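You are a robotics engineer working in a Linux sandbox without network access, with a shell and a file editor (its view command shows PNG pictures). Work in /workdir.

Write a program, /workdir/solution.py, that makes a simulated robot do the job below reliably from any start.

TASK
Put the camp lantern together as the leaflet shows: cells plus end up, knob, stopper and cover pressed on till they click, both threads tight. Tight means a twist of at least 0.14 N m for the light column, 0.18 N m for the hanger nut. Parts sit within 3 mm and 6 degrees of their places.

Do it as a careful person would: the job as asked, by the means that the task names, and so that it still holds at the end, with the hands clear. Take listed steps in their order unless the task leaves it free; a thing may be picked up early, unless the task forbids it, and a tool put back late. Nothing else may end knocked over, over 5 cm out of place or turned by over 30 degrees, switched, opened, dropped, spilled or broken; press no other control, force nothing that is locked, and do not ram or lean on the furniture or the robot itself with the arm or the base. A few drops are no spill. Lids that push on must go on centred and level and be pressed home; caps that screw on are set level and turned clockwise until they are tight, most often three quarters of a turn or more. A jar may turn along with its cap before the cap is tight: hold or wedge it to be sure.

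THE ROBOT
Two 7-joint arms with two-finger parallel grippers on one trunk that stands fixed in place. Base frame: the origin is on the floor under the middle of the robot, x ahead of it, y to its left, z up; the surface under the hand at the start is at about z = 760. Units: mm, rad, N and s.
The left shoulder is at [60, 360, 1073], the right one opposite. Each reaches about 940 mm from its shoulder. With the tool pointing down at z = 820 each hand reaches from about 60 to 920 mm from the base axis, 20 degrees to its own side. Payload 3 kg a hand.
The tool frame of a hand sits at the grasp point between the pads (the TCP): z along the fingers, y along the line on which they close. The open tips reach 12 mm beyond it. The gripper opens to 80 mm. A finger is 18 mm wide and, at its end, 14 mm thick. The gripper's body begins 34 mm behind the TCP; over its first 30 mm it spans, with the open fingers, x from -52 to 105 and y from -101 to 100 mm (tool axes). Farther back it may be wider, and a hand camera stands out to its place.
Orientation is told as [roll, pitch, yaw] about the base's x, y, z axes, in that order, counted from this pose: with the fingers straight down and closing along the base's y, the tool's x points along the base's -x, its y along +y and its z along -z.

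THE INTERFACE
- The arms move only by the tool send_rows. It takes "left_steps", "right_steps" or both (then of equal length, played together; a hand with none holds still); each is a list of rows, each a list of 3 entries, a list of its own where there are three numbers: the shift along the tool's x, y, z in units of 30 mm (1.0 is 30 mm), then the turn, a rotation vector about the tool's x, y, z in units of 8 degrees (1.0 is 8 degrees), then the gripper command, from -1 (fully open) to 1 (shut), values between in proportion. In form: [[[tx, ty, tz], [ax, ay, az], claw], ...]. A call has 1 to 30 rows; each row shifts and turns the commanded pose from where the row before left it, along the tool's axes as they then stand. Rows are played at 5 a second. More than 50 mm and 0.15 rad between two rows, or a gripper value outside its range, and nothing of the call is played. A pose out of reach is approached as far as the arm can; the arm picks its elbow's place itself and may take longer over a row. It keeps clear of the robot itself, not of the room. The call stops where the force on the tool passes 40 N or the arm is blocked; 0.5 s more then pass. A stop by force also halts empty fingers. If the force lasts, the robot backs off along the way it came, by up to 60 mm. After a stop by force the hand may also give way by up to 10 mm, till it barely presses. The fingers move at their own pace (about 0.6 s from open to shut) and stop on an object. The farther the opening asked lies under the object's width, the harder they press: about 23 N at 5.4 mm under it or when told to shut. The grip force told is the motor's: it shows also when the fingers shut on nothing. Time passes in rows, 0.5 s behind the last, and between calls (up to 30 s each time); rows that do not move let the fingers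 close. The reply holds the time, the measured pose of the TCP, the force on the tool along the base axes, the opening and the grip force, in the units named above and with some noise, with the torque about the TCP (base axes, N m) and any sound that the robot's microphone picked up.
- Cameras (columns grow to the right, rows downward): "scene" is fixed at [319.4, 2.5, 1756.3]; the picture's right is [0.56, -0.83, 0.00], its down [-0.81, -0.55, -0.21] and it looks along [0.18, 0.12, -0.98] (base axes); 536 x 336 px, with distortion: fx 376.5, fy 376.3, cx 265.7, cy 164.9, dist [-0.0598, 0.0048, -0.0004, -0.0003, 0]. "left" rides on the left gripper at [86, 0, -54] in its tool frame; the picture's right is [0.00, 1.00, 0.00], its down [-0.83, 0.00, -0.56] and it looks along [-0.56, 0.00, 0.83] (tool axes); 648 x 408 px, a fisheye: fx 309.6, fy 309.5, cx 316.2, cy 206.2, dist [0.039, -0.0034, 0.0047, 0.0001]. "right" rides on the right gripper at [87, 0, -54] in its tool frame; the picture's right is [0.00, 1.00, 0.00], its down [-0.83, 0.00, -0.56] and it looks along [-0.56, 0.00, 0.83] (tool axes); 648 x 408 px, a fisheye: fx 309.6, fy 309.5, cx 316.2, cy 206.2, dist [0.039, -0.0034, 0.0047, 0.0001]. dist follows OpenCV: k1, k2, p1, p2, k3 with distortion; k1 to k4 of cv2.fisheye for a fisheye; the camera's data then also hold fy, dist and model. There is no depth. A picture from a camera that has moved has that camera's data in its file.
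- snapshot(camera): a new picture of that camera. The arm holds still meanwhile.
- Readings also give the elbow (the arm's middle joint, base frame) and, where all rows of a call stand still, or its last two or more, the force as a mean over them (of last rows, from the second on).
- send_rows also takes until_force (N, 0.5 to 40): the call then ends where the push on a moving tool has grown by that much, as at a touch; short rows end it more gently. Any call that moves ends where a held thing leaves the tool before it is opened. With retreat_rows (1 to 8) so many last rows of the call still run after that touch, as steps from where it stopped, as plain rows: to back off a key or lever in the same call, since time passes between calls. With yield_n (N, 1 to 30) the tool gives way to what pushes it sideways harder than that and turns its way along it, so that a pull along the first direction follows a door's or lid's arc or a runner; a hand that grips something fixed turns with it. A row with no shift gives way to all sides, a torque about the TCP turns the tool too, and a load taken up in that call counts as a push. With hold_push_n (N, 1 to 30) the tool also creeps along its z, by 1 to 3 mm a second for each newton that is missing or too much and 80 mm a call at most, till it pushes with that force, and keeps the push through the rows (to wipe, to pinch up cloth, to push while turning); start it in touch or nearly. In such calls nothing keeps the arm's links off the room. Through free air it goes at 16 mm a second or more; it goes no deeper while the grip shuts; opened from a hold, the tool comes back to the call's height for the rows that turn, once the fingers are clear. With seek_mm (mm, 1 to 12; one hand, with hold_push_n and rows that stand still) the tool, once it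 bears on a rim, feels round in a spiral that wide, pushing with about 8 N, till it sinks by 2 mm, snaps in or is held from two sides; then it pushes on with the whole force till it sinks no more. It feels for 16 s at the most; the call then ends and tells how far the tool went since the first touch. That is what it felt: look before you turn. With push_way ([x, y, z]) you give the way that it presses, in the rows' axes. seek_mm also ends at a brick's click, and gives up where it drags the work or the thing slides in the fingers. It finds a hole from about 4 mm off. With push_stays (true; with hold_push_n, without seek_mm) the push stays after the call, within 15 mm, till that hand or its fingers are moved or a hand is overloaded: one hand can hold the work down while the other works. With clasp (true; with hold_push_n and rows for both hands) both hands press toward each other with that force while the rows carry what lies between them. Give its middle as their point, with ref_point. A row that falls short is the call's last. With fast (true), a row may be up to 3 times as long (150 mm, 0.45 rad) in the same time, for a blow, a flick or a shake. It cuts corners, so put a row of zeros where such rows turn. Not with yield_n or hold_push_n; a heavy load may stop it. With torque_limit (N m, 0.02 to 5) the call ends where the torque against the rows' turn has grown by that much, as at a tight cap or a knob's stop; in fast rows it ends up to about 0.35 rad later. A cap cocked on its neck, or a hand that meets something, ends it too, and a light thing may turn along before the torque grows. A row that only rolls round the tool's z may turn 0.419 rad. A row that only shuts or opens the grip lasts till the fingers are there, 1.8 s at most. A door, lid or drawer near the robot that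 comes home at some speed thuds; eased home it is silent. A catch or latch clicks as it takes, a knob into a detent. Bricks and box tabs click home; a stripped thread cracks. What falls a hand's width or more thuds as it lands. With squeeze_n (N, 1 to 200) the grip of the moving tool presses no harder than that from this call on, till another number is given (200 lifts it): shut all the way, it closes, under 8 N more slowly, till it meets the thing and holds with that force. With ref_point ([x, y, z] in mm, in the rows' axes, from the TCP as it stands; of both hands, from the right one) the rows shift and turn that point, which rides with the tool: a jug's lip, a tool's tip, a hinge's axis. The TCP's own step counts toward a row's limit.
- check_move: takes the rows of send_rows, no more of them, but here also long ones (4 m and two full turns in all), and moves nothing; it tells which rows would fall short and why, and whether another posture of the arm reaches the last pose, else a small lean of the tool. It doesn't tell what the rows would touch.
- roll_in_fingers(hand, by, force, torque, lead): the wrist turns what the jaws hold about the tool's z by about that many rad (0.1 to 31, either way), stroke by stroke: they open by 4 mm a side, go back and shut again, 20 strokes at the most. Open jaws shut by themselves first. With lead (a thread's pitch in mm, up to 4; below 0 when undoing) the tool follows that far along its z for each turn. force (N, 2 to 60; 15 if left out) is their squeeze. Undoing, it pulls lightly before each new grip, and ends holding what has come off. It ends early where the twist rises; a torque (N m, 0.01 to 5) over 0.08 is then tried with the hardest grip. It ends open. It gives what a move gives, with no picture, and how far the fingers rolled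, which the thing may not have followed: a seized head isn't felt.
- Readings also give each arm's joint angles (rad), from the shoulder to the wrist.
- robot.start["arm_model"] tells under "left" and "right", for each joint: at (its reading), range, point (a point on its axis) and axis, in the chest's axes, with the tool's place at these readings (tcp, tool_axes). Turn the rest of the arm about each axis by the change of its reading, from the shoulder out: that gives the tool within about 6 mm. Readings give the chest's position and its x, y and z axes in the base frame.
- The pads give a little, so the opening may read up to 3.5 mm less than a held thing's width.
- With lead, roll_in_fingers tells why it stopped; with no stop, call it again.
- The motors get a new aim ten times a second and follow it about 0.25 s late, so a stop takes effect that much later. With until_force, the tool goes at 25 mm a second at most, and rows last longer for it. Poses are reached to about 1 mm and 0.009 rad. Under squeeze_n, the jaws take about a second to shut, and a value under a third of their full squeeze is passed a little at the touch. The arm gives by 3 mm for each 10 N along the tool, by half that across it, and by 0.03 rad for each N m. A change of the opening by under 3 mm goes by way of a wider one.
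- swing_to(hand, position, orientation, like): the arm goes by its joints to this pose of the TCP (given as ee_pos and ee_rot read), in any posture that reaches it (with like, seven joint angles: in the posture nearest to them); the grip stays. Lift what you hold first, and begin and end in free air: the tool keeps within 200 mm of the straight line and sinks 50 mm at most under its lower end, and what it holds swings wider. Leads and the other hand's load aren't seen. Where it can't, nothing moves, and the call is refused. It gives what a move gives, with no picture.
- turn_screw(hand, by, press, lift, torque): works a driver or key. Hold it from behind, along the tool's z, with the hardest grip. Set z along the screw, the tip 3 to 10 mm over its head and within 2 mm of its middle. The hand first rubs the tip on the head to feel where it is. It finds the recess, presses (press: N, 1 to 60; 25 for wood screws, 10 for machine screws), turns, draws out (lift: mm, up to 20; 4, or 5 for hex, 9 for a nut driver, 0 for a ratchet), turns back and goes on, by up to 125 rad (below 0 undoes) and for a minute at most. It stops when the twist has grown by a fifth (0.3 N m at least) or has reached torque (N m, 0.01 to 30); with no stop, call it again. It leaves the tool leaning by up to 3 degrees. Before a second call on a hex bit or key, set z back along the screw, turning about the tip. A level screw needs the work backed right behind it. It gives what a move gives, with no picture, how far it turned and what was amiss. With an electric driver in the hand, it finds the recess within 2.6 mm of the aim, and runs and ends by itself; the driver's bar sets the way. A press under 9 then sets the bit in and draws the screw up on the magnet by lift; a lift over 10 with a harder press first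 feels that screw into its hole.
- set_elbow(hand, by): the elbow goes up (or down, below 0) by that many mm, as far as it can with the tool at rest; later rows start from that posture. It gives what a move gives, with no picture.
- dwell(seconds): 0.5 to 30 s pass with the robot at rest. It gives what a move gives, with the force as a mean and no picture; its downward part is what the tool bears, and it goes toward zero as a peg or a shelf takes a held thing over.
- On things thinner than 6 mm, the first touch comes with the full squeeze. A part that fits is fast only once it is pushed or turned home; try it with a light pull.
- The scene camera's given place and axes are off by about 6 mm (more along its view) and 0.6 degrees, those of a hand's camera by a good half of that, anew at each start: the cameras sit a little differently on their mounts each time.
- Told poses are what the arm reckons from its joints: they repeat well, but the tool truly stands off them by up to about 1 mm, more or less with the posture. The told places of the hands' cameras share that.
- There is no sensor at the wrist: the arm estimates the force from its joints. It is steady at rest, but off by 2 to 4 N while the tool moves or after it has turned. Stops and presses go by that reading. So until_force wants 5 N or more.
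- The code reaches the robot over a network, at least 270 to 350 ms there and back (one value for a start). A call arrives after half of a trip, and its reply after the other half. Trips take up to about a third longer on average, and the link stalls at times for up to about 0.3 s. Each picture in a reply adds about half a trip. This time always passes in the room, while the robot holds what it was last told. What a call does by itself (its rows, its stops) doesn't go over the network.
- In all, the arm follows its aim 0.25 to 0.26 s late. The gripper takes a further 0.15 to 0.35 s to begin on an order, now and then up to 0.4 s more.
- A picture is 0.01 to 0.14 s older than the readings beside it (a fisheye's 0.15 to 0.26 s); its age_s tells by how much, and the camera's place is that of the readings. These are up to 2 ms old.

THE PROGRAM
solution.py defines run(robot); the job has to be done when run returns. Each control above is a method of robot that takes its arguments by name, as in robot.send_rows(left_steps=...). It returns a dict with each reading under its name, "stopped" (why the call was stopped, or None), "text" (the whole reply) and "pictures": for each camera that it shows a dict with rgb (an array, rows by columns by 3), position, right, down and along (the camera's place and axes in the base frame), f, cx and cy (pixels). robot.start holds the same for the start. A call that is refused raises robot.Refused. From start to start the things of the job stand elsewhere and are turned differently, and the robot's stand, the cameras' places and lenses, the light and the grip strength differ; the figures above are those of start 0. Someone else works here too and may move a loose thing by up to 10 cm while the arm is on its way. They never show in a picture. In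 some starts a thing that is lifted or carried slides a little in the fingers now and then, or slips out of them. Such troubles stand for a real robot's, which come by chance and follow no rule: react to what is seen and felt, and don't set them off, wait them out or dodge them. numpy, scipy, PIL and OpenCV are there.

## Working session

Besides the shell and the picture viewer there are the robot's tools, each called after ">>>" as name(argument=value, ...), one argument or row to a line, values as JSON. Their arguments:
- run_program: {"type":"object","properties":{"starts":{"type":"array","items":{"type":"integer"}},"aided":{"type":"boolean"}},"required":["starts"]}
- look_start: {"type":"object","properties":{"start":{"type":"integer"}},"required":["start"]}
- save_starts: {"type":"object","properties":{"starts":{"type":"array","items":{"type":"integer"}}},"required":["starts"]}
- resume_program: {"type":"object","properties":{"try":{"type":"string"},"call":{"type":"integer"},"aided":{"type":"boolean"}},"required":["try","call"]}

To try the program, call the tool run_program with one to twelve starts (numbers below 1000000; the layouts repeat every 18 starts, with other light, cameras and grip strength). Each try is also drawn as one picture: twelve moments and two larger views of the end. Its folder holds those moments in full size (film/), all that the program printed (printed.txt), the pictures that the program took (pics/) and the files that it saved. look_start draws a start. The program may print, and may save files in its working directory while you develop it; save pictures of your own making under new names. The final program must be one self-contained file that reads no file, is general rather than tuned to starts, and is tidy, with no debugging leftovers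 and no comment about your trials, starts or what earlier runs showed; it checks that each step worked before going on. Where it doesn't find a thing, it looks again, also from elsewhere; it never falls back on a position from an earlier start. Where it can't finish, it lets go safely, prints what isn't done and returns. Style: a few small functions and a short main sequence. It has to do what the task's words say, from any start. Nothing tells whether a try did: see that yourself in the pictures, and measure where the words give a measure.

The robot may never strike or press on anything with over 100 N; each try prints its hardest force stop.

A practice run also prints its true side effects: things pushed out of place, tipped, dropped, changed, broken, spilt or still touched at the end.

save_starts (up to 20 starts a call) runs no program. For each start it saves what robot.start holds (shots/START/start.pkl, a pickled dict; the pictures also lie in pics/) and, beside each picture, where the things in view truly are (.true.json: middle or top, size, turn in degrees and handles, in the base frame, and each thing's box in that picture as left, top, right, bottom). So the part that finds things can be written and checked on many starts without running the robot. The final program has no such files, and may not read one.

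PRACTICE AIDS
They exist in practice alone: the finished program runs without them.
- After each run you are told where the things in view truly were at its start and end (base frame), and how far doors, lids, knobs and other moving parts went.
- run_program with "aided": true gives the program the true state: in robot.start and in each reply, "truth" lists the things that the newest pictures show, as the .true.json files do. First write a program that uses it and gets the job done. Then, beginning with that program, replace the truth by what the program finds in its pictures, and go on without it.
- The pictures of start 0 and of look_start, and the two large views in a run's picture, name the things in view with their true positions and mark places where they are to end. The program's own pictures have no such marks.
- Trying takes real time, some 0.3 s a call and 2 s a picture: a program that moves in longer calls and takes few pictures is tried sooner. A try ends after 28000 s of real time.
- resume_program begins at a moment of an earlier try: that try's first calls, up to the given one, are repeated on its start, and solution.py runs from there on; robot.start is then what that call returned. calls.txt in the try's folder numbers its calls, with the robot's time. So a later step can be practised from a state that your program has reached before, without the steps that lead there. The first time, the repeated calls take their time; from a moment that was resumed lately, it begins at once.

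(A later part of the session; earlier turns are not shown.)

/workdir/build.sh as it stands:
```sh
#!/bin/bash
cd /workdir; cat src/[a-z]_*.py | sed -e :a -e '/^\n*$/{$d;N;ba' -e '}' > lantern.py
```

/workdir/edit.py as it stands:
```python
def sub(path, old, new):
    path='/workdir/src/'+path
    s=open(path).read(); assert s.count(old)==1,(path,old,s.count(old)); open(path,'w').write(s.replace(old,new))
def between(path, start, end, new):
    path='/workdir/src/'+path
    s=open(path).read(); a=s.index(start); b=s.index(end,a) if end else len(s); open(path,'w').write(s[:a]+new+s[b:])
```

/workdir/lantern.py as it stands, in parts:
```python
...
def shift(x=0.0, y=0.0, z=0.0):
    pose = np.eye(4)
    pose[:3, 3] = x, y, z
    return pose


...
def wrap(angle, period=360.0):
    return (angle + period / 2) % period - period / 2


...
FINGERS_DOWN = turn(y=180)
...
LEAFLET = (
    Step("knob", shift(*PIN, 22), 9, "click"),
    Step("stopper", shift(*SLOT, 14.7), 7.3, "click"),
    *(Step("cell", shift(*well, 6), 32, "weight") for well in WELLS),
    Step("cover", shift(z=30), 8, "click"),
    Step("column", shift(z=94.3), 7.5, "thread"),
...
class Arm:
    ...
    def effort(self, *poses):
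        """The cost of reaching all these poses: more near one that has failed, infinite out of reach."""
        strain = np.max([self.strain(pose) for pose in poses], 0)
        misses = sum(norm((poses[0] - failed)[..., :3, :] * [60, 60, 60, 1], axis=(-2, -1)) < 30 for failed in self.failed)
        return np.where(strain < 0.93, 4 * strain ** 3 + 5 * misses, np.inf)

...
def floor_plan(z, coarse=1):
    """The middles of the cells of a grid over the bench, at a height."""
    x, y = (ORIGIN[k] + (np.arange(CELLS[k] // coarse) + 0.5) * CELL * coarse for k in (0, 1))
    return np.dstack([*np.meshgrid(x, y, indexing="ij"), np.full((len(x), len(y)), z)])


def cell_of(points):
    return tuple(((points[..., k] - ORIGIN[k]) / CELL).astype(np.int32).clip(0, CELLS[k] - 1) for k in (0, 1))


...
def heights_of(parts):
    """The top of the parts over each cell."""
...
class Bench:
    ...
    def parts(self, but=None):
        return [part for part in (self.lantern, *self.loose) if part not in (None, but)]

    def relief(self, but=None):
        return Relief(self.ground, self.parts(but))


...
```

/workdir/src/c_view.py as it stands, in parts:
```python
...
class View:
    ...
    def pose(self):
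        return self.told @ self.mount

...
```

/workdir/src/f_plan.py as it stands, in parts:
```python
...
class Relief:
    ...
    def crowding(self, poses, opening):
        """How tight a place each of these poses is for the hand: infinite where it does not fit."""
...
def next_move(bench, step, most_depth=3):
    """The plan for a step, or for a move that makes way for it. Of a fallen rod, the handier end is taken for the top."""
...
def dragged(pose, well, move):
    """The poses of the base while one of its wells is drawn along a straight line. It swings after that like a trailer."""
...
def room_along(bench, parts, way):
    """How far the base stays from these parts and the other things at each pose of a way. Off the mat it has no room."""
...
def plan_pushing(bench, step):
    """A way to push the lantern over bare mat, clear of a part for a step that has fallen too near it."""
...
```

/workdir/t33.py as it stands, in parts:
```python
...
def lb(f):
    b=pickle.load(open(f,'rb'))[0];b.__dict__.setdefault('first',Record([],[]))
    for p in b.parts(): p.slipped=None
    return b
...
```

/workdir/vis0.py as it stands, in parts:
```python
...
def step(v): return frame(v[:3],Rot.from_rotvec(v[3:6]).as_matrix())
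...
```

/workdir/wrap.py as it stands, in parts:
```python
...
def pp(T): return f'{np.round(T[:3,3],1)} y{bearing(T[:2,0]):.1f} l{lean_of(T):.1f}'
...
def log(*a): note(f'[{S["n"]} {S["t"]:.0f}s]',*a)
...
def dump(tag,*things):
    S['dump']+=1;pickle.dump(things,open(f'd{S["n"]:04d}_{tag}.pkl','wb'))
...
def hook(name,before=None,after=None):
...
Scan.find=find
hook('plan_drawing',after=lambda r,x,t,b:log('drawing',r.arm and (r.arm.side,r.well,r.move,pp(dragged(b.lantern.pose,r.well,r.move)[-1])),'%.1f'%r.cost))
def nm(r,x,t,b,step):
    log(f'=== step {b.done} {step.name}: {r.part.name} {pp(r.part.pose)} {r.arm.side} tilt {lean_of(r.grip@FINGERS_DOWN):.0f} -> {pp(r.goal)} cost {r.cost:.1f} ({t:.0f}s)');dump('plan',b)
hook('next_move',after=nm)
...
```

```bash
cd /workdir; cat src/g_bench.py; cat t49.py; cat t2.py; cat t34.py
```

```text
# ---------------------------------------------------------------- the bench

class Bench:
    """The arms, and what is known of the things before them."""

    def __init__(self, robot):
        self.sounds, self.working = [], None
        self.arms = [Arm(robot, side, self.sounds) for side in ("left", "right")]
        self.ground, self.mat, self.racks = np.full(CELLS, MAT + 110, np.float32), None, None
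        self.lantern, self.loose, self.done, self.slack = None, [], 0, False
        self.first, self.drags, self.ghosts, self.grips = Record([], []), 0, [], {}

    @property
    def snapped(self):
        """Whether a catch has taken, to judge by the last sound."""
        return self.sounds[-1:] == ["snap"]

    @property
    def sprung(self):
        """Whether a catch has come open, to judge by the last sound."""
        return self.sounds[-1:] == ["pop"]

    def count_in(self, more):
        """Count one more part as put in, or one less."""
        self.done += more
        self.lantern.shape = lantern_shape(LEAFLET[:self.done])
        self.slack = more > 0 and LEAFLET[self.done - 1].hold == "thread"
        if more < 0 and LEAFLET[self.done].hold == "click":
            self.sounds.clear()

    def parts(self, but=None):
        return [part for part in (self.lantern, *self.loose) if part not in (None, but)]

    def relief(self, but=None):
        return Relief(self.ground, self.parts(but))


def rise_needed(bench, arm, poses, margin):
    """How far the hand and what it holds would have to rise from these poses to clear all within a margin."""
    points = hand_points(round(arm.width))
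    if arm.part:
        points = np.vstack([points, apply(arm.held, hull_of(arm.part.shape))])
    return bench.relief(but=arm.part).rise(poses, points, margin)


def route(bench, arm, goal):
    """A way to a pose over the top of all that is between."""
    way = np.array([arm.pose] + arm.path(arm.pose, goal, 36))
    floor = way[:, 2, 3] + rise_needed(bench, arm, way, 18) + 25
    heights = np.maximum(way[:, 2, 3], ndimage.maximum_filter1d(floor, 3))
    way[:, 2, 3] = np.minimum(np.maximum.accumulate(heights), np.maximum.accumulate(heights[::-1])[::-1])
    return way[0], *way, way[-1], goal


def fly(bench, arm, goal):
    """Go to a pose. If the arm winds itself up on the way, unwind it and go on."""
    arm.unwind()
    try:
        arm.move(*route(bench, arm, goal))
    except Stopped:
        if not arm.wound:
            raise
        arm.unwind()
        arm.move(*route(bench, arm, goal))


def travel(bench, arm, goal):
    """Go to a pose, with the other arm out of the way."""
    for other in bench.arms:
        if other is not arm and norm(place_of(other.pose) - place_of(other.rest)) > 20:
            fly(bench, other, other.rest)
    bench.working = arm
    fly(bench, arm, goal)


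def peek(bench, arm, point, headings, pitch=0, distance=190, subject=None):
    """Look at a point from one of the headings, as nearly as reach and room allow."""
    options = list(product(enumerate(headings), (0, -12, -24, -36, 15)))
    poses = np.array([sight(point, heading, pitch + more, distance) for (_, heading), more in options])
    lifts = (bench.relief().rise(poses, hand_points(80), 18) + 25).clip(0)
    poses[:, 2, 3] += lifts
    costs = arm.effort(poses) / 2 + lifts / 80 + [rank / 4 + abs(more) / 30 for (rank, _), more in options]
    for k, eye in enumerate(apply(poses, [CAMERA])[:, 0]) if subject else ():
        corners = apply(subject.pose, hull_of(subject.shape))[::3]
        costs[k] += 3 * np.any([screened(solids, apply(inv(pose), eye), apply(inv(pose), corners))
                                for solids, pose in screens_of(bench.parts(but=subject))], 0).mean()
    if not np.isfinite(costs.min()):
        return []
    arm.claw = -1.0
    travel(bench, arm, poses[costs.argmin()])
    return [arm.look()]


def calibrate(bench, arm, part, views):
    """Find how the camera sits on its mount, from views all round a large part."""
    point, close = apply(part.pose, part.shape.solids[0].z1 * UP), []
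    for heading, pitch in ((100, 0), (35, 25), (-30, -5), (-100, 15)):
        heading = arm.easy_heading(point) + heading * arm.sign
        close += peek(bench, arm, point, (heading, heading - 20, heading + 20), pitch, 200)
    if len(close) < 3 or fit_mount(part.shape, part.pose, close + views).support < 0.6:
        arm.mount[:] = np.eye(4)
        raise Trouble(f"the {arm.side} camera could not be calibrated on the {part.name}")
    arm.calibrated = True


def leads(bench, name):
    """The poses at which parts of a kind were last seen. One that slipped over its seat may have dropped right in."""
    poses = [part.pose for part in bench.parts() if part.name == name and part not in bench.ghosts]
    for part in bench.loose:
        if part.name == name and part.slipped is not None:
            seat = bench.lantern.pose @ LEAFLET[bench.done].seat
            poses += [seat] * bool(norm(place_of(part.slipped - seat)[:2]) < 10)
    return poses


def doubt(bench, part):
    """What speaks against a find: that it is far from where its like was last, or where a close look showed none."""
    poses = [pose for old in bench.parts() if old.name == part.name for pose in (old.pose, old.slipped) if pose is not None]
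    distance = min([norm(place_of(pose - part.pose)[:2]) for pose in poses] or [0])
    return min(distance / 2000, 0.15) + 0.1 * sum(ghost.name == part.name and ghost.is_at(part.pose, 10) for ghost in bench.ghosts)


def take_stock(bench, views, names):
    """Find the lantern and the loose parts of these kinds. True if none is missing."""
    scan, parts, complete = Scan(views, bench.first), [], True
    for name in names:
        count = sum(step.name == name for step in LEAFLET[bench.done:]) + (name == "base")
        shape = lantern_shape(LEAFLET[:bench.done]) if name == "base" else SHAPES[name]
        found = scan.find(name, shape, count, parts, "rod" in names and name != "base", leads(bench, name)) if count else []
        found.sort(key=lambda entry: doubt(bench, entry[1]) - entry[0])
        parts += [part for _, part in found[:count]]
        complete &= len(found) >= count
    for part in parts:
        part.pose = straightened(part.shape, part.pose)
        part.bed(scan.mat)
    bench.lantern = next((part for part in parts if part.name == "base"), None)
    bench.loose = [part for part in parts if part is not bench.lantern]
    bench.mat = scan.mat
    if "rod" in names:
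        slim = [part for part in parts if part.name in ("cell", "rod")]
        bench.racks = grown(heights_of(slim), 12) > 0 if bench.racks is None else bench.racks
        bench.ground = scan.ground(parts)
    return complete


def sweep(bench, arm, x, y, heading):
    """Views of an arm's half of the bench, from places that are shifted and turned by so much."""
    spots = [(690, 300), (690, 60), (460, 60), (460, 300)]
    return [view for ahead, aside in spots
            for view in peek(bench, arm, (ahead + x, 30 + arm.sign * (aside + y), MAT), (heading * arm.sign, 0), 12, 340)]


def confirm(bench, part):
    """Measure a part from close by. False if it is not there."""
    arm = min(bench.arms, key=lambda arm: norm(arm.shoulder - part.middle))
    views = [view for turns in ((60, 30, 90), (-60, -30, -90))
             for view in peek(bench, arm, part.middle, arm.easy_heading(part.middle) + np.array(turns), subject=part)]
    with suppress(Trouble):
        return not views or not measure(bench, part, views)
    return False


def survey(bench):
    """Look over the whole bench and find everything; look again from elsewhere while something is missing."""
    views = []
    for offsets in ((0, 0, 0), (70, 40, 25), (-60, 70, -25)):
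        for arm in sorted(bench.arms, key=lambda arm: arm is not bench.working):
            views += sweep(bench, arm, *offsets)
        if not all(arm.calibrated for arm in bench.arms):
            take_stock(bench, views, ("cover", "base", "roof"))
            for arm in bench.arms[::-1]:
                if not arm.calibrated and bench.parts():
                    part = min(bench.parts(), key=lambda part: norm(part.middle - [520, 300 * arm.sign, MAT]) + 400 * (part is bench.lantern))
                    calibrate(bench, arm, part, [view for view in views if view.mount is arm.mount])
        if take_stock(bench, views, KINDS) and all(confirm(bench, part) for part in bench.loose if not part.settled):
            break
    if not bench.lantern:
        raise Trouble("the lantern's base is not in sight")
    if not bench.first.views:
        bench.first = Record(views, screens_of(bench.parts()))


def best_attitude(bench, part, views, screens):
    """From afar a small part looks much the same whichever side is up: try all sides on the close views."""
    shape, spot = part.shape, shift(*part.middle[:2], MAT if bench.mat[cell_of(part.middle)] else TABLE)
    poses = [search(shape, spot @ pose, views, spot, grid(7.5, 7.5, 0, 0, 0, 0, pitch=1.5), screens)
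             for upright in (True, False) for pose in attitudes(part.name, shape, upright)]
    poses.sort(key=lambda pose: -evidence(shape, pose, views, screens))
    poses = [locate(Part(part.name, shape, pose), views, screens, 3) for pose in [part.pose, spot] + poses[:6]]

    def merit(pose):
        gap = abs(apply(pose, hull_of(shape))[:, 2].min() - spot[2, 3])
        return evidence(shape, pose, views, screens) - 0.01 * min(gap, 7) - 0.06 * (part.name == "nut" and lean_of(pose) > 30)
    return max(poses, key=merit)


def best_nearby(part, views, screens):
    """A fallen part may lie or lean rather differently than it seemed to from afar, or even stand."""
    middle = shift(z=height_of(part.shape) / 2)
    starts = [*(part.pose @ middle @ scatter(14, 7, 8)), shift(*part.middle)]
    poses = [locate(Part(part.name, part.shape, start @ inv(middle)), views, screens, 7.5) for start in starts]
    return max(poses, key=lambda pose: evidence(part.shape, pose, views, screens))


def is_reversed(cell, views, screens):
    """Whether the views show a cell's ends the other way round than its pose. Only the minus end is purple."""
    vote = 0
    for view, (z, side) in product(views, ((0, -1), (height_of(cell.shape), 1))):
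        ring = apply(cell.pose, outline(disc(3.5, z), 2.0)[0] + z * UP)
        facing = side * cell.pose[:3, 2] @ unit(place_of(view.pose) - ring.mean(0))
        if facing > 0.3 and view.shows(ring, screens).all():
            red, green, blue = np.log(sample(view.rgb, view.project(ring)[None])[0] + 8).T
            vote += side * facing * np.sign(np.median((red + blue) / 2 - green) - 0.12)
    return vote > 0


def trace(bench, rod, views, screens):
    """A lying rod mirrors the bench in its flanks, so it has no clear outline: fit it as a pale stripe.
    Its pose, and whether it is there."""
    length = height_of(rod.shape)
    along, middle = np.outer(np.linspace(-10, length + 10, 43), UP), shift(z=length / 2)
    wanted = np.where(abs(along[:, 2] - length / 2) < length / 2 - 1, 1, -1)
    images = [np.log(cv2.GaussianBlur(view.rgb, None, 1) + 8) @ np.float32([-0.7, 0, 1]) for view in views]
    weights = [wanted * view.shows(apply(rod.pose, along) + 3 * UP, screens) for view in views]

    def stripe(poses):
        line, total = apply(poses, along) + 2 * UP, 0
        for view, image, weight in zip(views, images, weights):
            side = unit(np.cross(poses[:, None, :3, 2], line - place_of(view.pose)))
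            left, *inner, right = (sample(image, view.project(line + aside * side)) for aside in (-6, -2, 0, 2, 6))
            total += np.tanh((np.mean(inner, 0) - np.maximum(left, right)).clip(0) / 0.2) @ weight
        return total / (np.clip(weights, 0, 1).sum() + 10)

    pose = rod.pose
    for size in (6, 5, 3, 2, 1, 1, 0.5):
        poses = pose @ middle @ scatter(1000, size, size) @ inv(middle)
        ends = apply(poses, [0 * UP, length * UP])
        gaps = ends[..., 2] - KINDS["rod"].width / 2 - np.where(bench.mat[cell_of(ends)], MAT, TABLE)
        pose = poses[(stripe(poses) - 0.008 * abs(gaps).clip(0, 12).sum(1)).argmax()]
    return straightened(rod.shape, pose), stripe(pose[None])[0] > 0.4


def outlined(bench, part, views, screens):
    """The pose of a part by its edges, and whether it is there."""
    shape, pose = part.shape, locate(part, views, screens, 7.5)
    faint = evidence(shape, pose, views, screens) < 0.18
    if part.name == "stopper" or part.name in ("knob", "nut") and (faint or lean_of(pose) > 30):
        pose = best_attitude(bench, part, views, screens)
    elif faint and not part.settled:
        pose = best_nearby(part, views, screens)
    pose = straightened(shape, pose)
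    spread = [3, 3, 3, 1, 1, 3] if lean_of(pose) > 0.5 else [3, 3, 0.25, 0.02, 0.02, 3]
    pose = refine(shape, pose, views, shift(*apply(pose, height_of(shape) / 2 * UP)), spread, screens).pose
    return pose, evidence(shape, pose, views, screens) > 0.135 and evidence(shape, pose, views[-1:], screens) > 0.1


def measure(bench, part, views):
    """Fit a loose part to close views of it."""
    fitter = trace if part.name == "rod" and 45 < lean_of(part.pose) < 135 else outlined
    pose, there = fitter(bench, part, views, screens_of(bench.parts(but=part)))
    if not there:
        bench.ghosts.append(part)
        raise Trouble(f"the {part.name} is not where it was seen")
    period, spin = KINDS[part.name].period, step_of(inv(part.pose) @ pose)[5]
    if period == 15:
        period = 1e-3 if lean_of(pose) < 30 else 180
    part.pose = pose @ turn(z=wrap(spin, period) - spin)
    if part.name == "cell" and is_reversed(part, views, screens_of(bench.parts(but=part))):
        part.turn_over()
    part.bed(bench.mat)


def track(bench, views):
    """Fit the lantern to close views of it. It may have been pushed or turned a little."""
    lantern, fits = bench.lantern, []
    screens = screens_of(part for part in bench.loose if part is not bench.working.part)
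    for spin in (0, -8, 8, -16, 16, -24, -32, -40, -48, -56):
        pose = lantern.pose @ turn(z=spin)
        leap = Leap(pose, grid(7.5, 7.5, 3, 0, 0, 4.5, pitch=1.5))
        fits.append(refit(lantern.shape, pose, views, pose, [3, 3, 1, 0.02, 0.02, 3], screens, leap))
        if fits[-1].support > 0.6:
            break
    best = max(fits, key=lambda fit: fit.support)
    if best.support < 0.45:
        raise Trouble("the lantern is not where it was seen")
    lantern.pose = best.pose


def check_hold(bench, arm, view, knocked=False):
    """Measure how the held part sits in the fingers. It may have slid down, and a long one may have swung,
    above all if it has knocked on something."""
    part, pose = arm.part, arm.pose @ arm.held
    axes, across = arm.pose.copy(), arm.pose[:3, 1]
    axes[:3, 2] = unit(pose[:3, 2] - across * (across @ pose[:3, 2]))
    axes[:3, 0] = np.cross(across, axes[:3, 2])
    size = np.ptp(hull_of(part.shape), axis=0).max()
    spin = 3 if part.name in ("cover", "roof") else 0.5
    leaps = [Leap(shift(z=-sag) @ pose, grid(0, 0, 4, 0, 0, spin), 0.12) for sag in (0, 7, 14) if sag < size / 4]
    leaps += [Leap(pose, grid(aside, 0, 9, 0, 9, spin), 0.07 if knocked else 0.2) for aside in (0, 4) if size > 30]
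    fit = refit(part.shape, pose, [view], axes, [0.35, 0.3, 1, 0.3, size / 45, spin], screens_of(bench.parts(but=part)), *leaps)
    arm.held = inv(arm.pose) @ fit.pose
    view.screens.append((part.shape.solids, fit.pose))


from t33 import *
b=lb(sys.argv[1]);step=LEAFLET[b.done]
for p in b.loose:
    if p.name==step.name:
        print(pp(p.pose),'lantern',pp(b.lantern.pose))
        grips,costs=grips_of(p.name,p.upright);tools=p.pose@grips;ok=abs(tools[:,2,1])<.3
        cr=b.relief(but=p).crowding(tools,opening_for(p.name))
        for g,c,t,x in zip(grips[ok],costs[ok],tools[ok],cr[ok]):
            if lean_of(t@FINGERS_DOWN)<MOST_LEAN: print('   tilt %.0f lean %.0f cost %.1f crowd %.1f rise %.1f'%(lean_of(g@FINGERS_DOWN),lean_of(t@FINGERS_DOWN),c,x,b.relief(but=p).rise(t,hand_points(opening_for(p.name)),2)),t[:3,3],[float('%.1f'%a.effort(t)) for a in b.arms]) if np.isfinite(x) or len(sys.argv)>2 else 0
        print([(pp(q.goal),round(q.cost,1)) for q in plans_aside(b,p,[place_of(b.lantern.pose)])])
try: r=L.next_move(b,step);print(r.part.name,pp(r.goal),r.cost)
except Trouble as e: print(e)
from dev import *
import time
for s in map(int,sys.argv[1:]):
    b=fake_bench(s);t0=time.time();o=[];P=b.lantern.pose
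    c0=site_cost(b,P);p=plan_drawing(b)
    o.append(f'site {c0:.0f}')
    if p.arm:
        G=dragged(P,p.well,p.move)[-1];o.append(f'DRAW {p.arm.side[0]} {p.move[:2].round()} {wrap(bearing(G[:2,0])-bearing(P[:2,0])):.0f} ->{p.cost:.0f} roll {p.arm.roll(P@p.hook):.0f} ({time.time()-t0:.0f}s)');b.lantern.pose=G
    for _ in range(30):
        if b.done==len(LEAFLET): break
        step=LEAFLET[b.done]
        try: plan=next_move(b,step)
        except Trouble as e:
            o.append(step.name.upper()+'!');b.loose.remove([q for q in b.loose if q.name==step.name][0]);b.done+=1;b.lantern.shape=lantern_shape(LEAFLET[:b.done]);continue
        t=lean_of(plan.grip@FINGERS_DOWN);b.working=plan.arm
        if norm(place_of(plan.goal)-place_of(b.lantern.pose@step.seat))<1:
            b.loose.remove(plan.part);b.done+=1;b.lantern.shape=lantern_shape(LEAFLET[:b.done])
            if t>1 or plan.cost>6: o.append(f'{step.name}:{plan.arm.side[0]}{t:.0f}({plan.cost:.0f})')
        else:
            o.append(f'[{plan.part.name}->{plan.goal[:2,3].round()} lean {lean_of(plan.goal):.0f} {plan.arm.side[0]}{t:.0f}({plan.cost:.0f})]');plan.part.pose=straightened(plan.part.shape,plan.goal)
    print(s-18,place_of(P)[:2].round(),round(bearing(P[:2,0])),' '.join(o),'%.0fs'%(time.time()-t0),flush=True)
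"""offline: can the fallen parts of run 054 be planned for?"""
from t22 import *
for s in map(int,sys.argv[1:]):
    b0,views,close,T,drops,fp=case(s);b=pickle.load(open(f'found/f{s}.pkl','rb'));o=[]
    for c,vs in close:
        t=min(T,key=lambda t:norm(c-t['centre']));ps=[p for p in b.loose if p.name==NAMES[t['name']] and norm(mid(p)-c)<30]
        if not ps or len(vs)<2 or t['tilt']<3 and c[2]<810: continue
        p=min(ps,key=lambda p:norm(mid(p)-c))
        try: L.measure(b,p,vs)
        except Trouble: o.append(f'{p.name} REJECTED');continue
        q=copy.copy(b);q.loose=[x for x in b.loose if x is p or x.name!=p.name and any(y.name==x.name and norm(y.middle-x.middle)<15 for y in fp)]
        step=[x for x in L.LEAFLET if x.name==p.name][0];t0=time.time()
        try: r=L.next_move(q,step);r=f'{r.part.name} {"fit" if norm(place_of(r.goal-b.lantern.pose@step.seat))<1 else "aside"} l{lean_of(r.goal):.0f} c{r.cost:.0f}'
        except Trouble as e: r='NO PLAN'
        o.append(f"{p.name}{np.int_(c).tolist()} l{lean_of(p.pose):.0f} -> {r} ({time.time()-t0:.0f}s)")
    print(s,'; '.join(o),flush=True)
```

```bash
cd /workdir; python3 - <<'E'
from edit import *
sub('wrap.py',"""hook('plan_drawing',after=lambda r,x,t,b:log('drawing',r.arm and (r.arm.side,r.well,r.move,pp(dragged(b.lantern.pose,r.well,r.move)[-1])),'%.1f'%r.cost))
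def nm(r,x,t,b,step):
""","""hook('plan_drawing',after=lambda r,x,t,b:log('drawing',r.arm and (r.arm.side,r.point,r.move,pp(dragged(b.lantern.pose,r.point,r.move)[-1])),'%.1f'%r.cost))
hook('plan_pushing',after=lambda r,x,t,b,step:log('=== pushing',r.arm.side,r.point,r.move,pp(b.lantern.pose@r.hook@FINGERS_DOWN),'%.1f'%r.cost,'%.0fs'%t))
def nm(r,x,t,b,step,*deep):
    if deep: return
    if not r.arm: log(f'=== step {b.done} {step.name}: no plan ({t:.0f}s)');dump('plan',b);return
""")
sub('t2.py','p.well','p.point')
E
./build.sh; cat t33.py
cat > t50.py <<'E'
from t33 import *
import time
for f in sys.argv[1:]:
    b=lb(f);step=LEAFLET[b.done];t0=time.time()
    print(f,step.name,'lantern',pp(b.lantern.pose),[pp(p.pose) for p in b.loose if p.name==step.name])
    r=L.next_move(b,step)
    print('  next',r.arm and (r.part.name,pp(r.goal)),r.cost,'%.0fs'%(time.time()-t0));t0=time.time()
    if not r.arm:
        try:
            r=L.plan_pushing(b,step);print('  push',r.arm.side,r.point,r.move,pp(b.lantern.pose@r.hook@FINGERS_DOWN),r.cost,'%.0fs'%(time.time()-t0))
        except Trouble as e: print('  ',e,'%.0fs'%(time.time()-t0))
E
ls runs/056_start103/*stock* runs/056_start110/*stock* runs/055_start85/*stock* runs/056_start115/*stock*
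```

```text
from dev import *
import wrap
L.print=print;wrap.log=lambda *a:None;wrap.note=lambda *a:None;wrap.dump=lambda *a:None
def lb(f):
    b=pickle.load(open(f,'rb'))[0];b.__dict__.setdefault('first',Record([],[]))
    for p in b.parts(): p.slipped=None
    return b
if __name__=='__main__':
  for f in sys.argv[1:]:
    b=lb(f);p=L.next_move(b,LEAFLET[b.done]);a=p.arm;t=p.part.pose@p.grip;g=p.goal@p.grip
    print(f,a.side,'now',pp(a.pose),'h%.0f roll %.0f'%(heading_of(a.pose),a.roll(a.pose)),np.round(a.joints,2))
    for n,x in (('tool',t),('goal',g)): print('  ',n,x[:3,3],'z',x[:3,2],'h%.0f roll %.0f strain %.2f'%(heading_of(x),a.roll(x),a.strain(x)))
runs/055_start85/d0051_stock.pkl
runs/055_start85/d0181_stock.pkl
runs/055_start85/d0460_stock.pkl
runs/055_start85/d0581_stock.pkl
runs/055_start85/d0616_stock.pkl
runs/055_start85/d0666_stock.pkl
runs/055_start85/d0711_stock.pkl
runs/055_start85/d0761_stock.pkl
runs/056_start103/d0051_stock.pkl
runs/056_start103/d0158_stock.pkl
runs/056_start103/d0494_stock.pkl
runs/056_start103/d0624_stock.pkl
runs/056_start103/d0659_stock.pkl
runs/056_start103/d0697_stock.pkl
runs/056_start110/d0051_stock.pkl
runs/056_start110/d0507_stock.pkl
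runs/056_start110/d0569_stock.pkl
runs/056_start110/d0605_stock.pkl
runs/056_start110/d0641_stock.pkl
runs/056_start115/d0051_stock.pkl
runs/056_start115/d0166_stock.pkl
runs/056_start115/d0223_stock.pkl
runs/056_start115/d0259_stock.pkl
runs/056_start115/d0297_stock.pklTraceback (most recent call last):
  File "<stdin>", line 2, in <module>
  File "/workdir/edit.py", line 3, in sub
    s=open(path).read(); assert s.count(old)==1,(path,old,s.count(old)); open(path,'w').write(s.replace(old,new))
      ~~~~^^^^^^
FileNotFoundError: [Errno 2] No such file or directory: '/workdir/src/wrap.py'
```

```bash
cd /workdir; cat edit.py; python3 - <<'E'
from edit import *
sub('../wrap.py',"""hook('plan_drawing',after=lambda r,x,t,b:log('drawing',r.arm and (r.arm.side,r.well,r.move,pp(dragged(b.lantern.pose,r.well,r.move)[-1])),'%.1f'%r.cost))
def nm(r,x,t,b,step):
""","""hook('plan_drawing',after=lambda r,x,t,b:log('drawing',r.arm and (r.arm.side,r.point,r.move,pp(dragged(b.lantern.pose,r.point,r.move)[-1])),'%.1f'%r.cost))
hook('plan_pushing',after=lambda r,x,t,b,step:log('=== pushing',r.arm.side,r.point,r.move,pp(b.lantern.pose@r.hook@FINGERS_DOWN),'%.1f'%r.cost,'%.0fs'%t))
def nm(r,x,t,b,step,*deep):
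    if deep: return
    if not r.arm: log(f'=== step {b.done} {step.name}: no plan ({t:.0f}s)');dump('plan',b);return
""")
E
sed -i 's/p\.well/p.point/' t2.py
(timeout 500 python3 t50.py runs/056_start103/d0697_stock.pkl runs/056_start115/d0297_stock.pkl > o1.txt 2>&1 &
timeout 500 python3 t50.py runs/056_start110/d0641_stock.pkl runs/055_start85/d0761_stock.pkl > o2.txt 2>&1; wait); cat o1.txt o2.txt
```

```text
def sub(path, old, new):
    path='/workdir/src/'+path
    s=open(path).read(); assert s.count(old)==1,(path,old,s.count(old)); open(path,'w').write(s.replace(old,new))
def between(path, start, end, new):
    path='/workdir/src/'+path
    s=open(path).read(); a=s.index(start); b=s.index(end,a) if end else len(s); open(path,'w').write(s[:a]+new+s[b:])
runs/056_start103/d0697_stock.pkl rod lantern [659.7  28.3 766. ] yaw -107.9 lean 0.0 ['[589.3 -19.4 770.9] yaw -28.7 lean 89.3']
  next None 80 2s
   there is no way to fit the rod 0s
runs/056_start115/d0297_stock.pkl stopper lantern [601.2 107.3 766. ] yaw -172.1 lean 0.0 ['[610.1 247.5 787.2] yaw 16.9 lean 179.0']
  next None 80 17s
   there is no way to fit the stopper 0s
runs/056_start110/d0641_stock.pkl rod lantern [716.2 -46.8 766. ] yaw 76.5 lean 0.0 ['[ 661.5 -122.   770.9] yaw -21.5 lean 89.9']
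  next None 80 2s
  push right [-46.   0.  26.] [15.2 63.2 -0. ] [ 701.1 -109.9  797.8] yaw 76.5 lean 30.0 33.994076088867466 4s
runs/055_start85/d0761_stock.pkl rod lantern [655.8  29.3 766. ] yaw -100.4 lean 0.0 ['[686.9 -59.2 770.8] yaw 151.9 lean 86.9']
  next None 80 1s
   there is no way to fit the rod 0s
```

```bash
cd /workdir; cat src/b_shapes.py; sed -n 1,60p src/e_scan.py
```

```text
# ---------------------------------------------------------------- shapes

# An upright prism: middle x, y, half sides a, b, corner radius r, from z0 to z1, edges rounded by e.
Solid = namedtuple("Solid", "x y a b r z0 z1 e")
# Solids; rims: further outlines in their top faces, such as holes; bulk: room taken by what has no fixed outline.
Shape = namedtuple("Shape", "solids rims bulk", defaults=[(), ()])
CORNERS = ((1, 1), (-1, 1), (-1, -1), (1, -1))


def disc(r, z0, z1=None, x=0.0, y=0.0, e=0.0):
    return Solid(x, y, r, r, r, z0, z0 if z1 is None else z1, e)


def box(a, b, z0, z1=None, x=0.0, y=0.0, r=0.2, e=0.0):
    return Solid(x, y, a, b, r, z0, z0 if z1 is None else z1, e)


WELLS = [(21.0 * i, 21.0 * j) for i, j in CORNERS]
ROD_HOLES = [(33.0 * i, 33.0 * j) for i, j in CORNERS]
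PIN, SLOT = (-22.0, -63.0), (22.0, -63.0)

SHAPES = {
    "base": Shape((box(46, 46, 0, 30, r=4), box(42.2, 42.2, 30, 38, r=2.3, e=1), box(42, 16, 0, 22, y=-62),
                   disc(2.6, 22, 31, *PIN)),
                  (*(disc(9.75, 38, 38, *at) for at in WELLS), box(6.4, 3.85, 22, 22, *SLOT))),
    "knob": Shape((disc(10, 0, 14.5, e=0.2),), (disc(8.5, 16),)),
    "stopper": Shape((box(5.8, 3.1, 0, 7.3), box(9.9, 7, 7.3, 21, r=2, e=1.6))),
    "cell": Shape((disc(9.1, 0, 65, e=1),), (disc(7.2, 65),)),
    "cover": Shape((box(46, 46, 0, 58, r=4.5, e=0.7), disc(24.5, 58, 71.8, e=1)),
                   (disc(9, 71.8), *(disc(5.4, 58, 58, *at) for at in ROD_HOLES))),
    "column": Shape((disc(8, 0, 7.5), disc(13.3, 7.5, 22, e=1.5), disc(10, 22, 66), disc(3.8, 66, 93.5))),
    "globe": Shape((disc(28.5, 0, 74),), (disc(25.2, 74),)),
    "rod": Shape((disc(5, 1.15, 83.85), disc(3.85, 0, 85))),
    "roof": Shape((box(46, 46, 0, 12.7, r=4.3, e=0.3), disc(16.7, 12.7, 25, e=0.3)), (disc(4.4, 25),)),
    "nut": Shape((disc(14, 0, 15, e=0.9),), (), (disc(11, 15, 34),)),
}

BEIGE, TEAL, PURPLE, RED, ORANGE = (165, 145, 115), (48, 98, 90), (105, 55, 125), (200, 78, 62), (230, 129, 56)
WHITE, CREAM, GREY, STEEL, DARK = (230, 220, 205), (172, 154, 112), (168, 158, 145), (120, 104, 75), (63, 58, 50)
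# Heights at which a part can be held (the best first), its width there, the angle after which it looks the same,
# and some points in it with the colours that show there.
Kind = namedtuple("Kind", "grips width period spots")
KINDS = {
    "cover": Kind((72,), 49, 90, {(0, 0, 10): TEAL}),
    "base": Kind((), 92, 360, {(0, -70, 14): TEAL}),
    "roof": Kind((29,), 33.4, 90, {(0, 0, 5): TEAL}),
    "globe": Kind((72, 55, 37), 57, 15, {}),
    "cell": Kind((58, 45, 30, 15), 18.2, 15, {(0, 0, z): PURPLE for z in (40, 25, 8, 52)} | {(0, 0, 65): WHITE}),
    "stopper": Kind((21, 14), 19.8, 180, {(0, 0, 14): RED}),
    "knob": Kind((20, 10), 20, 15, {(0, 0, 8): ORANGE}),
    "column": Kind((63, 50, 35), 20, 15, {(0, 0, 45): CREAM, (0, 0, 85): GREY}),
    "nut": Kind((18.5, 9), 28, 15, {(0, 0, 6): DARK, (0, 0, 31): GREY}),
    "rod": Kind((79, 62, 42), 10, 15, {(0, 0, 50): STEEL, (0, 0, 85): WHITE}),
}

# Where a part sits in the lantern, how far above that it meets its guide, and what holds it.
Step = namedtuple("Step", "name seat guide hold")
LEAFLET = (
    Step("knob", shift(*PIN, 22), 9, "click"),
    Step("stopper", shift(*SLOT, 14.7), 7.3, "click"),
    *(Step("cell", shift(*well, 6), 32, "weight") for well in WELLS),
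    Step("cover", shift(z=30), 8, "click"),
    Step("column", shift(z=94.3), 7.5, "thread"),
    Step("globe", shift(z=88), 14, "weight"),
    *(Step("rod", shift(*hole, 76), 12, "weight") for hole in ROD_HOLES),
    Step("roof", shift(z=154), 34, "weight"),
    Step("nut", shift(z=179), 9, "thread"),
)


def lantern_shape(steps):
    """The base with the parts of these steps in their seats."""
    fields = [list(field) for field in SHAPES["base"]]
    for step in steps:
        x, y, z = place_of(step.seat)
        for field, solids in zip(fields, SHAPES[step.name]):
            field += [s._replace(x=s.x + x, y=s.y + y, z0=s.z0 + z, z1=s.z1 + z) for s in solids]
    return Shape(*map(tuple, fields))


def height_of(shape):
    return max(solid.z1 for solid in shape.solids)


def gripper(opening):
    """The fingers and the body of a hand, in its tool frame."""
    half = opening / 2
    fingers = [solid for side in (-1, 1) for solid in (
        box(9.2, 7.5, -7, 12, y=side * (half + 7.5)),
        box(10, 6.5, -15, -7, y=side * (half + 14)),
        box(11, 8.5, -34, -15, y=side * (half + 18)))]
    return (*fingers, box(21, 103, -112, -34))


CAMERA = np.array([86.0, 0.0, -54.0])
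CAMERAS_AND_WRIST = (box(12, 16, -86, -45, x=-43), box(21, 13, -88, -49, x=92), box(30, 6, -104, -72, x=50),
                     disc(48, -260, -104))


@lru_cache(maxsize=None)
def outline(solid, gap):
    """Points about a gap apart round the cross-section of a solid, and their outward normals."""
    core = np.array(CORNERS + CORNERS[:1]) * [solid.a - solid.r, solid.b - solid.r]
    points, angles = [], []
    for k in range(4):
        count = round(solid.r * np.pi / 2 / min(gap, 0.3 * solid.r + 0.6))
        angles += [90 * (k + (i + 0.5) / count) for i in range(count)]
        points += [core[k]] * count
        count = int(np.ceil(norm(core[k + 1] - core[k]) / gap))
        angles += [90 * (k + 1)] * count
        points += [core[k] + (core[k + 1] - core[k]) * (i + 0.5) / count for i in range(count)]
    normals = np.c_[np.cos(np.radians(angles)), np.sin(np.radians(angles)), np.zeros(len(angles))]
    return np.c_[np.array(points) + [solid.x, solid.y], normals[:, 2]] + solid.r * normals, normals


def hull(solid):
    """Points round the bottom and the top of a solid."""
    return np.vstack([outline(solid, 9.0)[0] + z * UP for z in (solid.z0, solid.z1)])


def hull_of(shape):
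    return np.vstack([hull(solid) for solid in shape.solids + shape.bulk])


@lru_cache(maxsize=None)
def hand_points(opening):
    """Points on a hand, in its tool frame, with a little room to spare round all but the fingers."""
    *fingers, body = gripper(opening)
    bulky = [s._replace(a=s.a + 2, b=s.b + 2, z1=s.z1 + 3) for s in (body, *CAMERAS_AND_WRIST)]
    points = []
    for s in fingers + bulky:
        points += [outline(s, 10.0)[0] + z * UP for z in np.arange(s.z1, max(s.z0, s.z1 - 80), -25)]
        points += [outline(s._replace(a=s.a - inset, b=s.b - inset, r=max(s.r - inset, 0.2)), 10.0)[0] + s.z1 * UP
                   for inset in range(9, int(min(s.a, s.b)), 9)]
    return np.vstack(points)


FACETS = np.r_[[[np.cos(a), np.sin(a), 0] for a in np.arange(12) * np.pi / 12], [UP]]


def screened(solids, eye, points, grow=0.0):
    """Which points lie behind one of the solids, as seen from the eye."""
    along = (points - eye) @ FACETS.T
    along[np.abs(along) < 1e-9] = 1e-9
    hidden = np.zeros(len(points), bool)
    for s in solids:
        half = np.abs(FACETS[:, :2]) @ [s.a - s.r, s.b - s.r] + s.r + grow
        half[-1] = (s.z1 - s.z0) / 2 + grow
        middle = FACETS @ ([s.x, s.y, (s.z0 + s.z1) / 2] - eye)
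        near, far = (middle - half) / along, (middle + half) / along
        enter, leave = np.minimum(near, far).max(1), np.maximum(near, far).min(1)
        hidden |= (enter < leave) & (enter < 1) & (leave > 0)
    return hidden


def edges(shape, eye, gap=2.0):
    """Points on those edges of a shape that face the eye, and the way each edge runs."""
    points, ways = [], []
    for solid in shape.solids + shape.rims:
        ring, normals = outline(solid, gap)
        for z, side in {solid.z0: -1, solid.z1: 1}.items():
            sight = eye - ring - z * UP
            out, over = (sight * normals).sum(1), side * sight[:, 2]
            slant = np.where(out * over < 0, np.arctan2(abs(out), abs(over)), np.pi / 4)[:, None]
            inset = (1 - np.cos(slant)) * normals + (1 - np.sin(slant)) * side * UP
            facing = (out > 0) | (over > 0)
            points.append((ring + z * UP - solid.e * inset)[facing])
            ways.append(np.cross(UP, normals)[facing])
        heights = np.arange(solid.z0 + gap / 2, solid.z1, gap)
        core = np.array(CORNERS) * [solid.a - solid.r, solid.b - solid.r] + [solid.x, solid.y]
        to_core = (core - eye[:2]) @ [1, 1j]
        for side in (-1, 1) if len(heights) and abs(to_core).min() > solid.r * 1.2 else ():
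            graze = to_core * np.exp(1j * side * np.arcsin(solid.r / abs(to_core)))
            k = np.argmax(side * np.angle(graze * to_core.mean().conjugate()))
            touch = side * 1j * solid.r * graze[k] / abs(graze[k])
            points.append(np.r_[core[k] + [touch.real, touch.imag], 0] + heights[:, None] * UP)
            ways.append(np.tile(UP, (len(heights), 1)))
    points, ways = np.vstack(points), np.vstack(ways)
    seen = ~screened(shape.solids, eye, points, -0.4 - max(solid.e for solid in shape.solids) / 2)
    return points[seen], ways[seen]


def depth_in(solids, points):
    """How deep points lie in the solids; outside of them, minus their distance."""
    depth = np.full(points.shape[:-1], -np.inf)
    for s in solids:
        dx, dy = np.abs(points[..., 0] - s.x) - s.a + s.r, np.abs(points[..., 1] - s.y) - s.b + s.r
        side = np.hypot(np.maximum(dx, 0), np.maximum(dy, 0)) + np.minimum(np.maximum(dx, dy), 0) - s.r
        top = np.maximum(s.z0 - points[..., 2], points[..., 2] - s.z1)
        outside = np.hypot(np.maximum(side, 0), np.maximum(top, 0)) + np.minimum(np.maximum(side, top), 0)
        depth = np.maximum(depth, -outside)
    return depth


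# ---------------------------------------------------------------- finding things

TABLE, MAT = 760.0, 766.0
ORIGIN, CELLS, CELL = np.array([216.0, -564.0]), (528, 752), 1.5


def floor_plan(z, coarse=1):
    """The middles of the cells of a grid over the bench, at a height."""
    x, y = (ORIGIN[k] + (np.arange(CELLS[k] // coarse) + 0.5) * CELL * coarse for k in (0, 1))
    return np.dstack([*np.meshgrid(x, y, indexing="ij"), np.full((len(x), len(y)), z)])


def cell_of(points):
    return tuple(((points[..., k] - ORIGIN[k]) / CELL).astype(np.int32).clip(0, CELLS[k] - 1) for k in (0, 1))


def grown(image, margin):
    size = 2 * round(margin / CELL) + 1
    return cv2.dilate(image, cv2.getStructuringElement(cv2.MORPH_ELLIPSE, (size, size)))


def distance_from(mask):
    return CELL * cv2.distanceTransform((~mask).astype(np.uint8), cv2.DIST_L2, 5)


class Part:
    """`slipped` is the pose at which it left the fingers, if it did."""

    def __init__(self, name, shape, pose):
        self.name, self.shape, self.pose, self.slipped = name, shape, pose, None

    @property
    def middle(self):
        return apply(self.pose, height_of(self.shape) / 2 * UP)

    @property
    def upright(self):
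        return lean_of(self.pose) < 30

    @property
    def settled(self):
        """Whether it stands on the mat or the table."""
        return self.upright and TABLE - 4 < self.pose[2, 3] < MAT + 5

    def is_at(self, pose, slack):
        return norm(apply(pose, height_of(self.shape) / 2 * UP) - self.middle) < slack

    def turn_over(self):
        """Swap the ends."""
        self.pose = self.pose @ shift(z=height_of(self.shape)) @ turn(x=180)

    def bed(self, mat):
        """If the part has fallen and seems to lie about on the mat or the table, let it rest right there.
        Near the mat's edge, either will do."""
        points = apply(self.pose, hull_of(self.shape))
        rises = [np.where(mat[cell_of(points + aside)], MAT, TABLE) - points[:, 2] for aside in grid(8, 8, 0, pitch=8)]
        rise = np.clip(0, np.min(rises, 0).max(), np.max(rises, 0).max())
        if not self.upright and rise > -3:
            self.pose = shift(z=rise) @ self.pose
```

```bash
cd /workdir; cat > t51.py <<'E'
from t33 import *
ims=[]
for f in sys.argv[1:]:
    b=lb(f);step=LEAFLET[b.done]
    H=np.maximum(b.ground,heights_of(b.parts()));P=floor_plan(MAT)
    im=cv2.applyColorMap(((H-755).clip(0,120)*2.1).astype(np.uint8),cv2.COLORMAP_JET)
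    im[(H<MAT+1)&b.mat]=(90,90,90);im[(H<MAT+1)&b.racks]=(160,160,160)
    ci=np.array(cell_of(b.lantern.middle)).ravel();n=int(260/norm(P[1,0]-P[0,0]))
    im=cv2.copyMakeBorder(im,n,n,n,n,cv2.BORDER_CONSTANT)[ci[0]:ci[0]+2*n,ci[1]:ci[1]+2*n]
    ims.append(cv2.resize(im[::-1,::-1],(600,600),interpolation=cv2.INTER_NEAREST))
    print(f,P[1,0]-P[0,0],P[0,1]-P[0,0])
    if step.name!='rod': continue
    lantern,start=b.lantern,b.lantern.pose
    others = [part for part in b.loose if part.name != step.name or part.upright]
    before, around = b.relief(), b.relief(but=lantern)
    for wall, length in product(L.WALLS, (40, 65, 100)):
        move = -length * (start @ wall)[:3, 0]
        way = np.array([shift(*share * move) @ start for share in np.linspace(0, 1, 9)])
        room, tools = L.room_along(b, others, way), way[:, None] @ wall @ L.PROPS
        tight = np.max([before.crowding(tools[0], PUSH_OPENING), *(around.crowding(row, PUSH_OPENING) for row in tools)], 0)
        costs = np.array([tight + arm.effort(*tools) for arm in b.arms]) / 2 + length / 30
        lantern.pose = way[-1];plan = L.next_move(b, step, 2);lantern.pose = start
        print('  ',move[:2],'room',room,'tight',tight.min().round(1),before.crowding(tools[0], PUSH_OPENING).min().round(1),'cost',costs.min().round(1),'then',plan.arm and plan.cost)
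cv2.imwrite('v/t51.png',np.vstack([np.hstack(ims[:2]),np.hstack(ims[2:4])]))
E
python3 t51.py runs/056_start103/d0697_stock.pkl runs/056_start115/d0297_stock.pkl runs/056_start110/d0641_stock.pkl runs/055_start85/d0761_stock.pkl
```

```text
runs/056_start103/d0697_stock.pkl [1.5 0.  0. ] [0.  1.5 0. ]
   [12.3 38.1] room [16.5 15.  13.5  9.   4.5  0.   0.   0.   0. ] tight 3.0 3.0 cost 2.8 then None
   [20.  61.8] room [16.5 13.5  7.5  0.   0.   0.   0.   0.   0. ] tight 3.0 3.0 cost 3.7 then None
   [30.8 95.1] room [16.5 12.   0.   0.   0.   0.   0.   0.   0. ] tight 3.0 3.0 cost 4.8 then 3.740420825738795
   [-38.1  12.3] room [16.5 21.  24.  23.1 22.8 23.1 23.1 23.7 23.1] tight inf inf cost inf then 7.006662474853346
   [-61.8  20. ] room [16.5 23.1 23.1 22.8 22.8 23.4 23.4 23.1 23.1] tight inf inf cost inf then 4.984392814153157
   [-95.1  30.8] room [16.5 22.8 23.1 22.8 23.1 22.8 22.8 22.8 23.7] tight inf inf cost inf then 4.905985206317007
   [-12.3 -38.1] room [16.5 19.2 21.9 23.1 22.5 17.7 11.4  6.6  0. ] tight 3.0 3.0 cost 2.8 then None
   [-20.  -61.8] room [16.5 20.7 22.8 17.7  9.6  2.1  0.   0.   0. ] tight 3.0 3.0 cost 3.7 then None
   [-30.8 -95.1] room [16.5 22.5 17.7  4.8  0.   0.   0.   0.   0. ] tight inf 3.0 cost inf then None
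   [ 38.1 -12.3] room [16.5 12.3  8.1  4.2  2.1  0.   0.   0.   0. ] tight 2.6 2.6 cost 2.6 then 5.250099236450295
   [ 61.8 -20. ] room [16.5  9.6  5.4  0.   0.   0.   0.   0.   0. ] tight 2.6 2.6 cost 3.5 then 3.5352932911646335
   [ 95.1 -30.8] room [16.5  6.3  0.   0.   0.   0.   0.   0.   0. ] tight 2.6 2.6 cost 4.6 then 3.5352932911646335
runs/056_start115/d0297_stock.pkl [1.5 0.  0. ] [0.  1.5 0. ]
runs/056_start110/d0641_stock.pkl [1.5 0.  0. ] [0.  1.5 0. ]
   [ -9.3 -38.9] room [7.5 3.  1.5 0.  0.  0.  0.  0.  0. ] tight 3.0 3.0 cost 3.2 then None
   [-15.2 -63.2] room [7.5 1.5 0.  0.  0.  0.  0.  0.  0. ] tight 3.0 3.0 cost 4.1 then None
   [-23.3 -97.2] room [7.5 0.  0.  0.  0.  0.  0.  0.  0. ] tight 3.0 3.0 cost 5.4 then None
   [38.9 -9.3] room [7.5 7.5 7.8 7.8 7.8 7.5 8.7 8.7 9.6] tight 3.0 3.0 cost 2.8 then 15.8636938947194
   [ 63.2 -15.2] room [ 7.5  8.1  8.1  8.4  7.8  9.6 12.  12.   0. ] tight 3.0 3.0 cost 3.7 then 27.7760377935874
   [ 97.2 -23.3] room [ 7.5  7.5  7.5  8.1 12.3 12.  12.   1.5  0. ] tight 3.0 3.0 cost 4.8 then 31.1614792733512
   [ 9.3 38.9] room [ 7.5 12.9 17.7 22.5 27.9 32.7 38.1 42.8 44.3] tight 3.0 3.0 cost 2.8 then None
   [15.2 63.2] room [ 7.5 15.9 24.  32.4 40.5 42.8 35.1 28.2 20.4] tight 3.0 3.0 cost 3.7 then 15.896068834353374
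   [23.3 97.2] room [ 7.5 20.7 32.7 45.2 33.9 22.5 11.7  0.   3. ] tight 3.0 3.0 cost 4.8 then 7.937517933734764
   [-38.9   9.3] room [7.5 8.1 7.8 7.5 7.5 7.5 8.1 7.8 7.8] tight 2.6 2.6 cost inf then 15.519590781810983
   [-63.2  15.2] room [7.5 7.5 7.5 7.5 7.5 7.8 3.  0.  0. ] tight 2.6 2.6 cost inf then 13.926539165276875
   [-97.2  23.3] room [7.5 7.5 7.5 7.5 1.5 0.  0.  0.  0. ] tight 2.6 2.6 cost inf then 12.751367493219682
runs/055_start85/d0761_stock.pkl [1.5 0.  0. ] [0.  1.5 0. ]
   [ 7.2 39.3] room [21.3 16.5 10.8  6.3  1.5  0.   0.   0.   0. ] tight inf inf cost inf then None
   [11.7 63.9] room [21.3 14.1  4.8  0.   0.   0.   0.   0.   0. ] tight inf inf cost inf then None
   [18.  98.4] room [21.3  9.3  0.   0.   0.   0.   0.   0.   0. ] tight inf inf cost inf then 11.413346227938415
   [-39.3   7.2] room [21.3 21.3 23.7 25.2 29.1 28.5 29.4 28.8 28.2] tight inf inf cost inf then None
   [-63.9  11.7] room [21.3 22.8 26.4 28.5 28.5 28.5 28.2 28.2 29.7] tight inf inf cost inf then 13.188208021231745
   [-98.4  18. ] room [21.3 24.6 28.5 29.4 28.5 29.1 28.5 29.7 19.5] tight inf inf cost inf then 13.305043180563102
   [ -7.2 -39.3] room [21.3 24.  24.  23.1 22.5 18.  13.2  7.5  0. ] tight 3.0 3.0 cost 2.8 then None
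   [-11.7 -63.9] room [21.3 24.3 23.1 18.  10.8  3.3  0.   0.   0. ] tight 3.0 3.0 cost 3.7 then None
   [-18.  -98.4] room [21.3 24.9 18.   6.3  0.   0.   0.   0.   0. ] tight 3.0 3.0 cost 4.8 then None
   [39.3 -7.2] room [21.3 18.9 13.5  9.   3.3  0.   0.   0.   0. ] tight 2.6 2.6 cost 2.6 then None
   [ 63.9 -11.7] room [21.3 15.6  7.5  0.   0.   0.   0.   0.   0. ] tight 2.6 2.6 cost 3.5 then 4.345650681579428
   [ 98.4 -18. ] room [21.3 11.1  0.   0.   0.   0.   0.   0.   0. ] tight 2.6 2.6 cost 4.6 then 2.293167577399565
```

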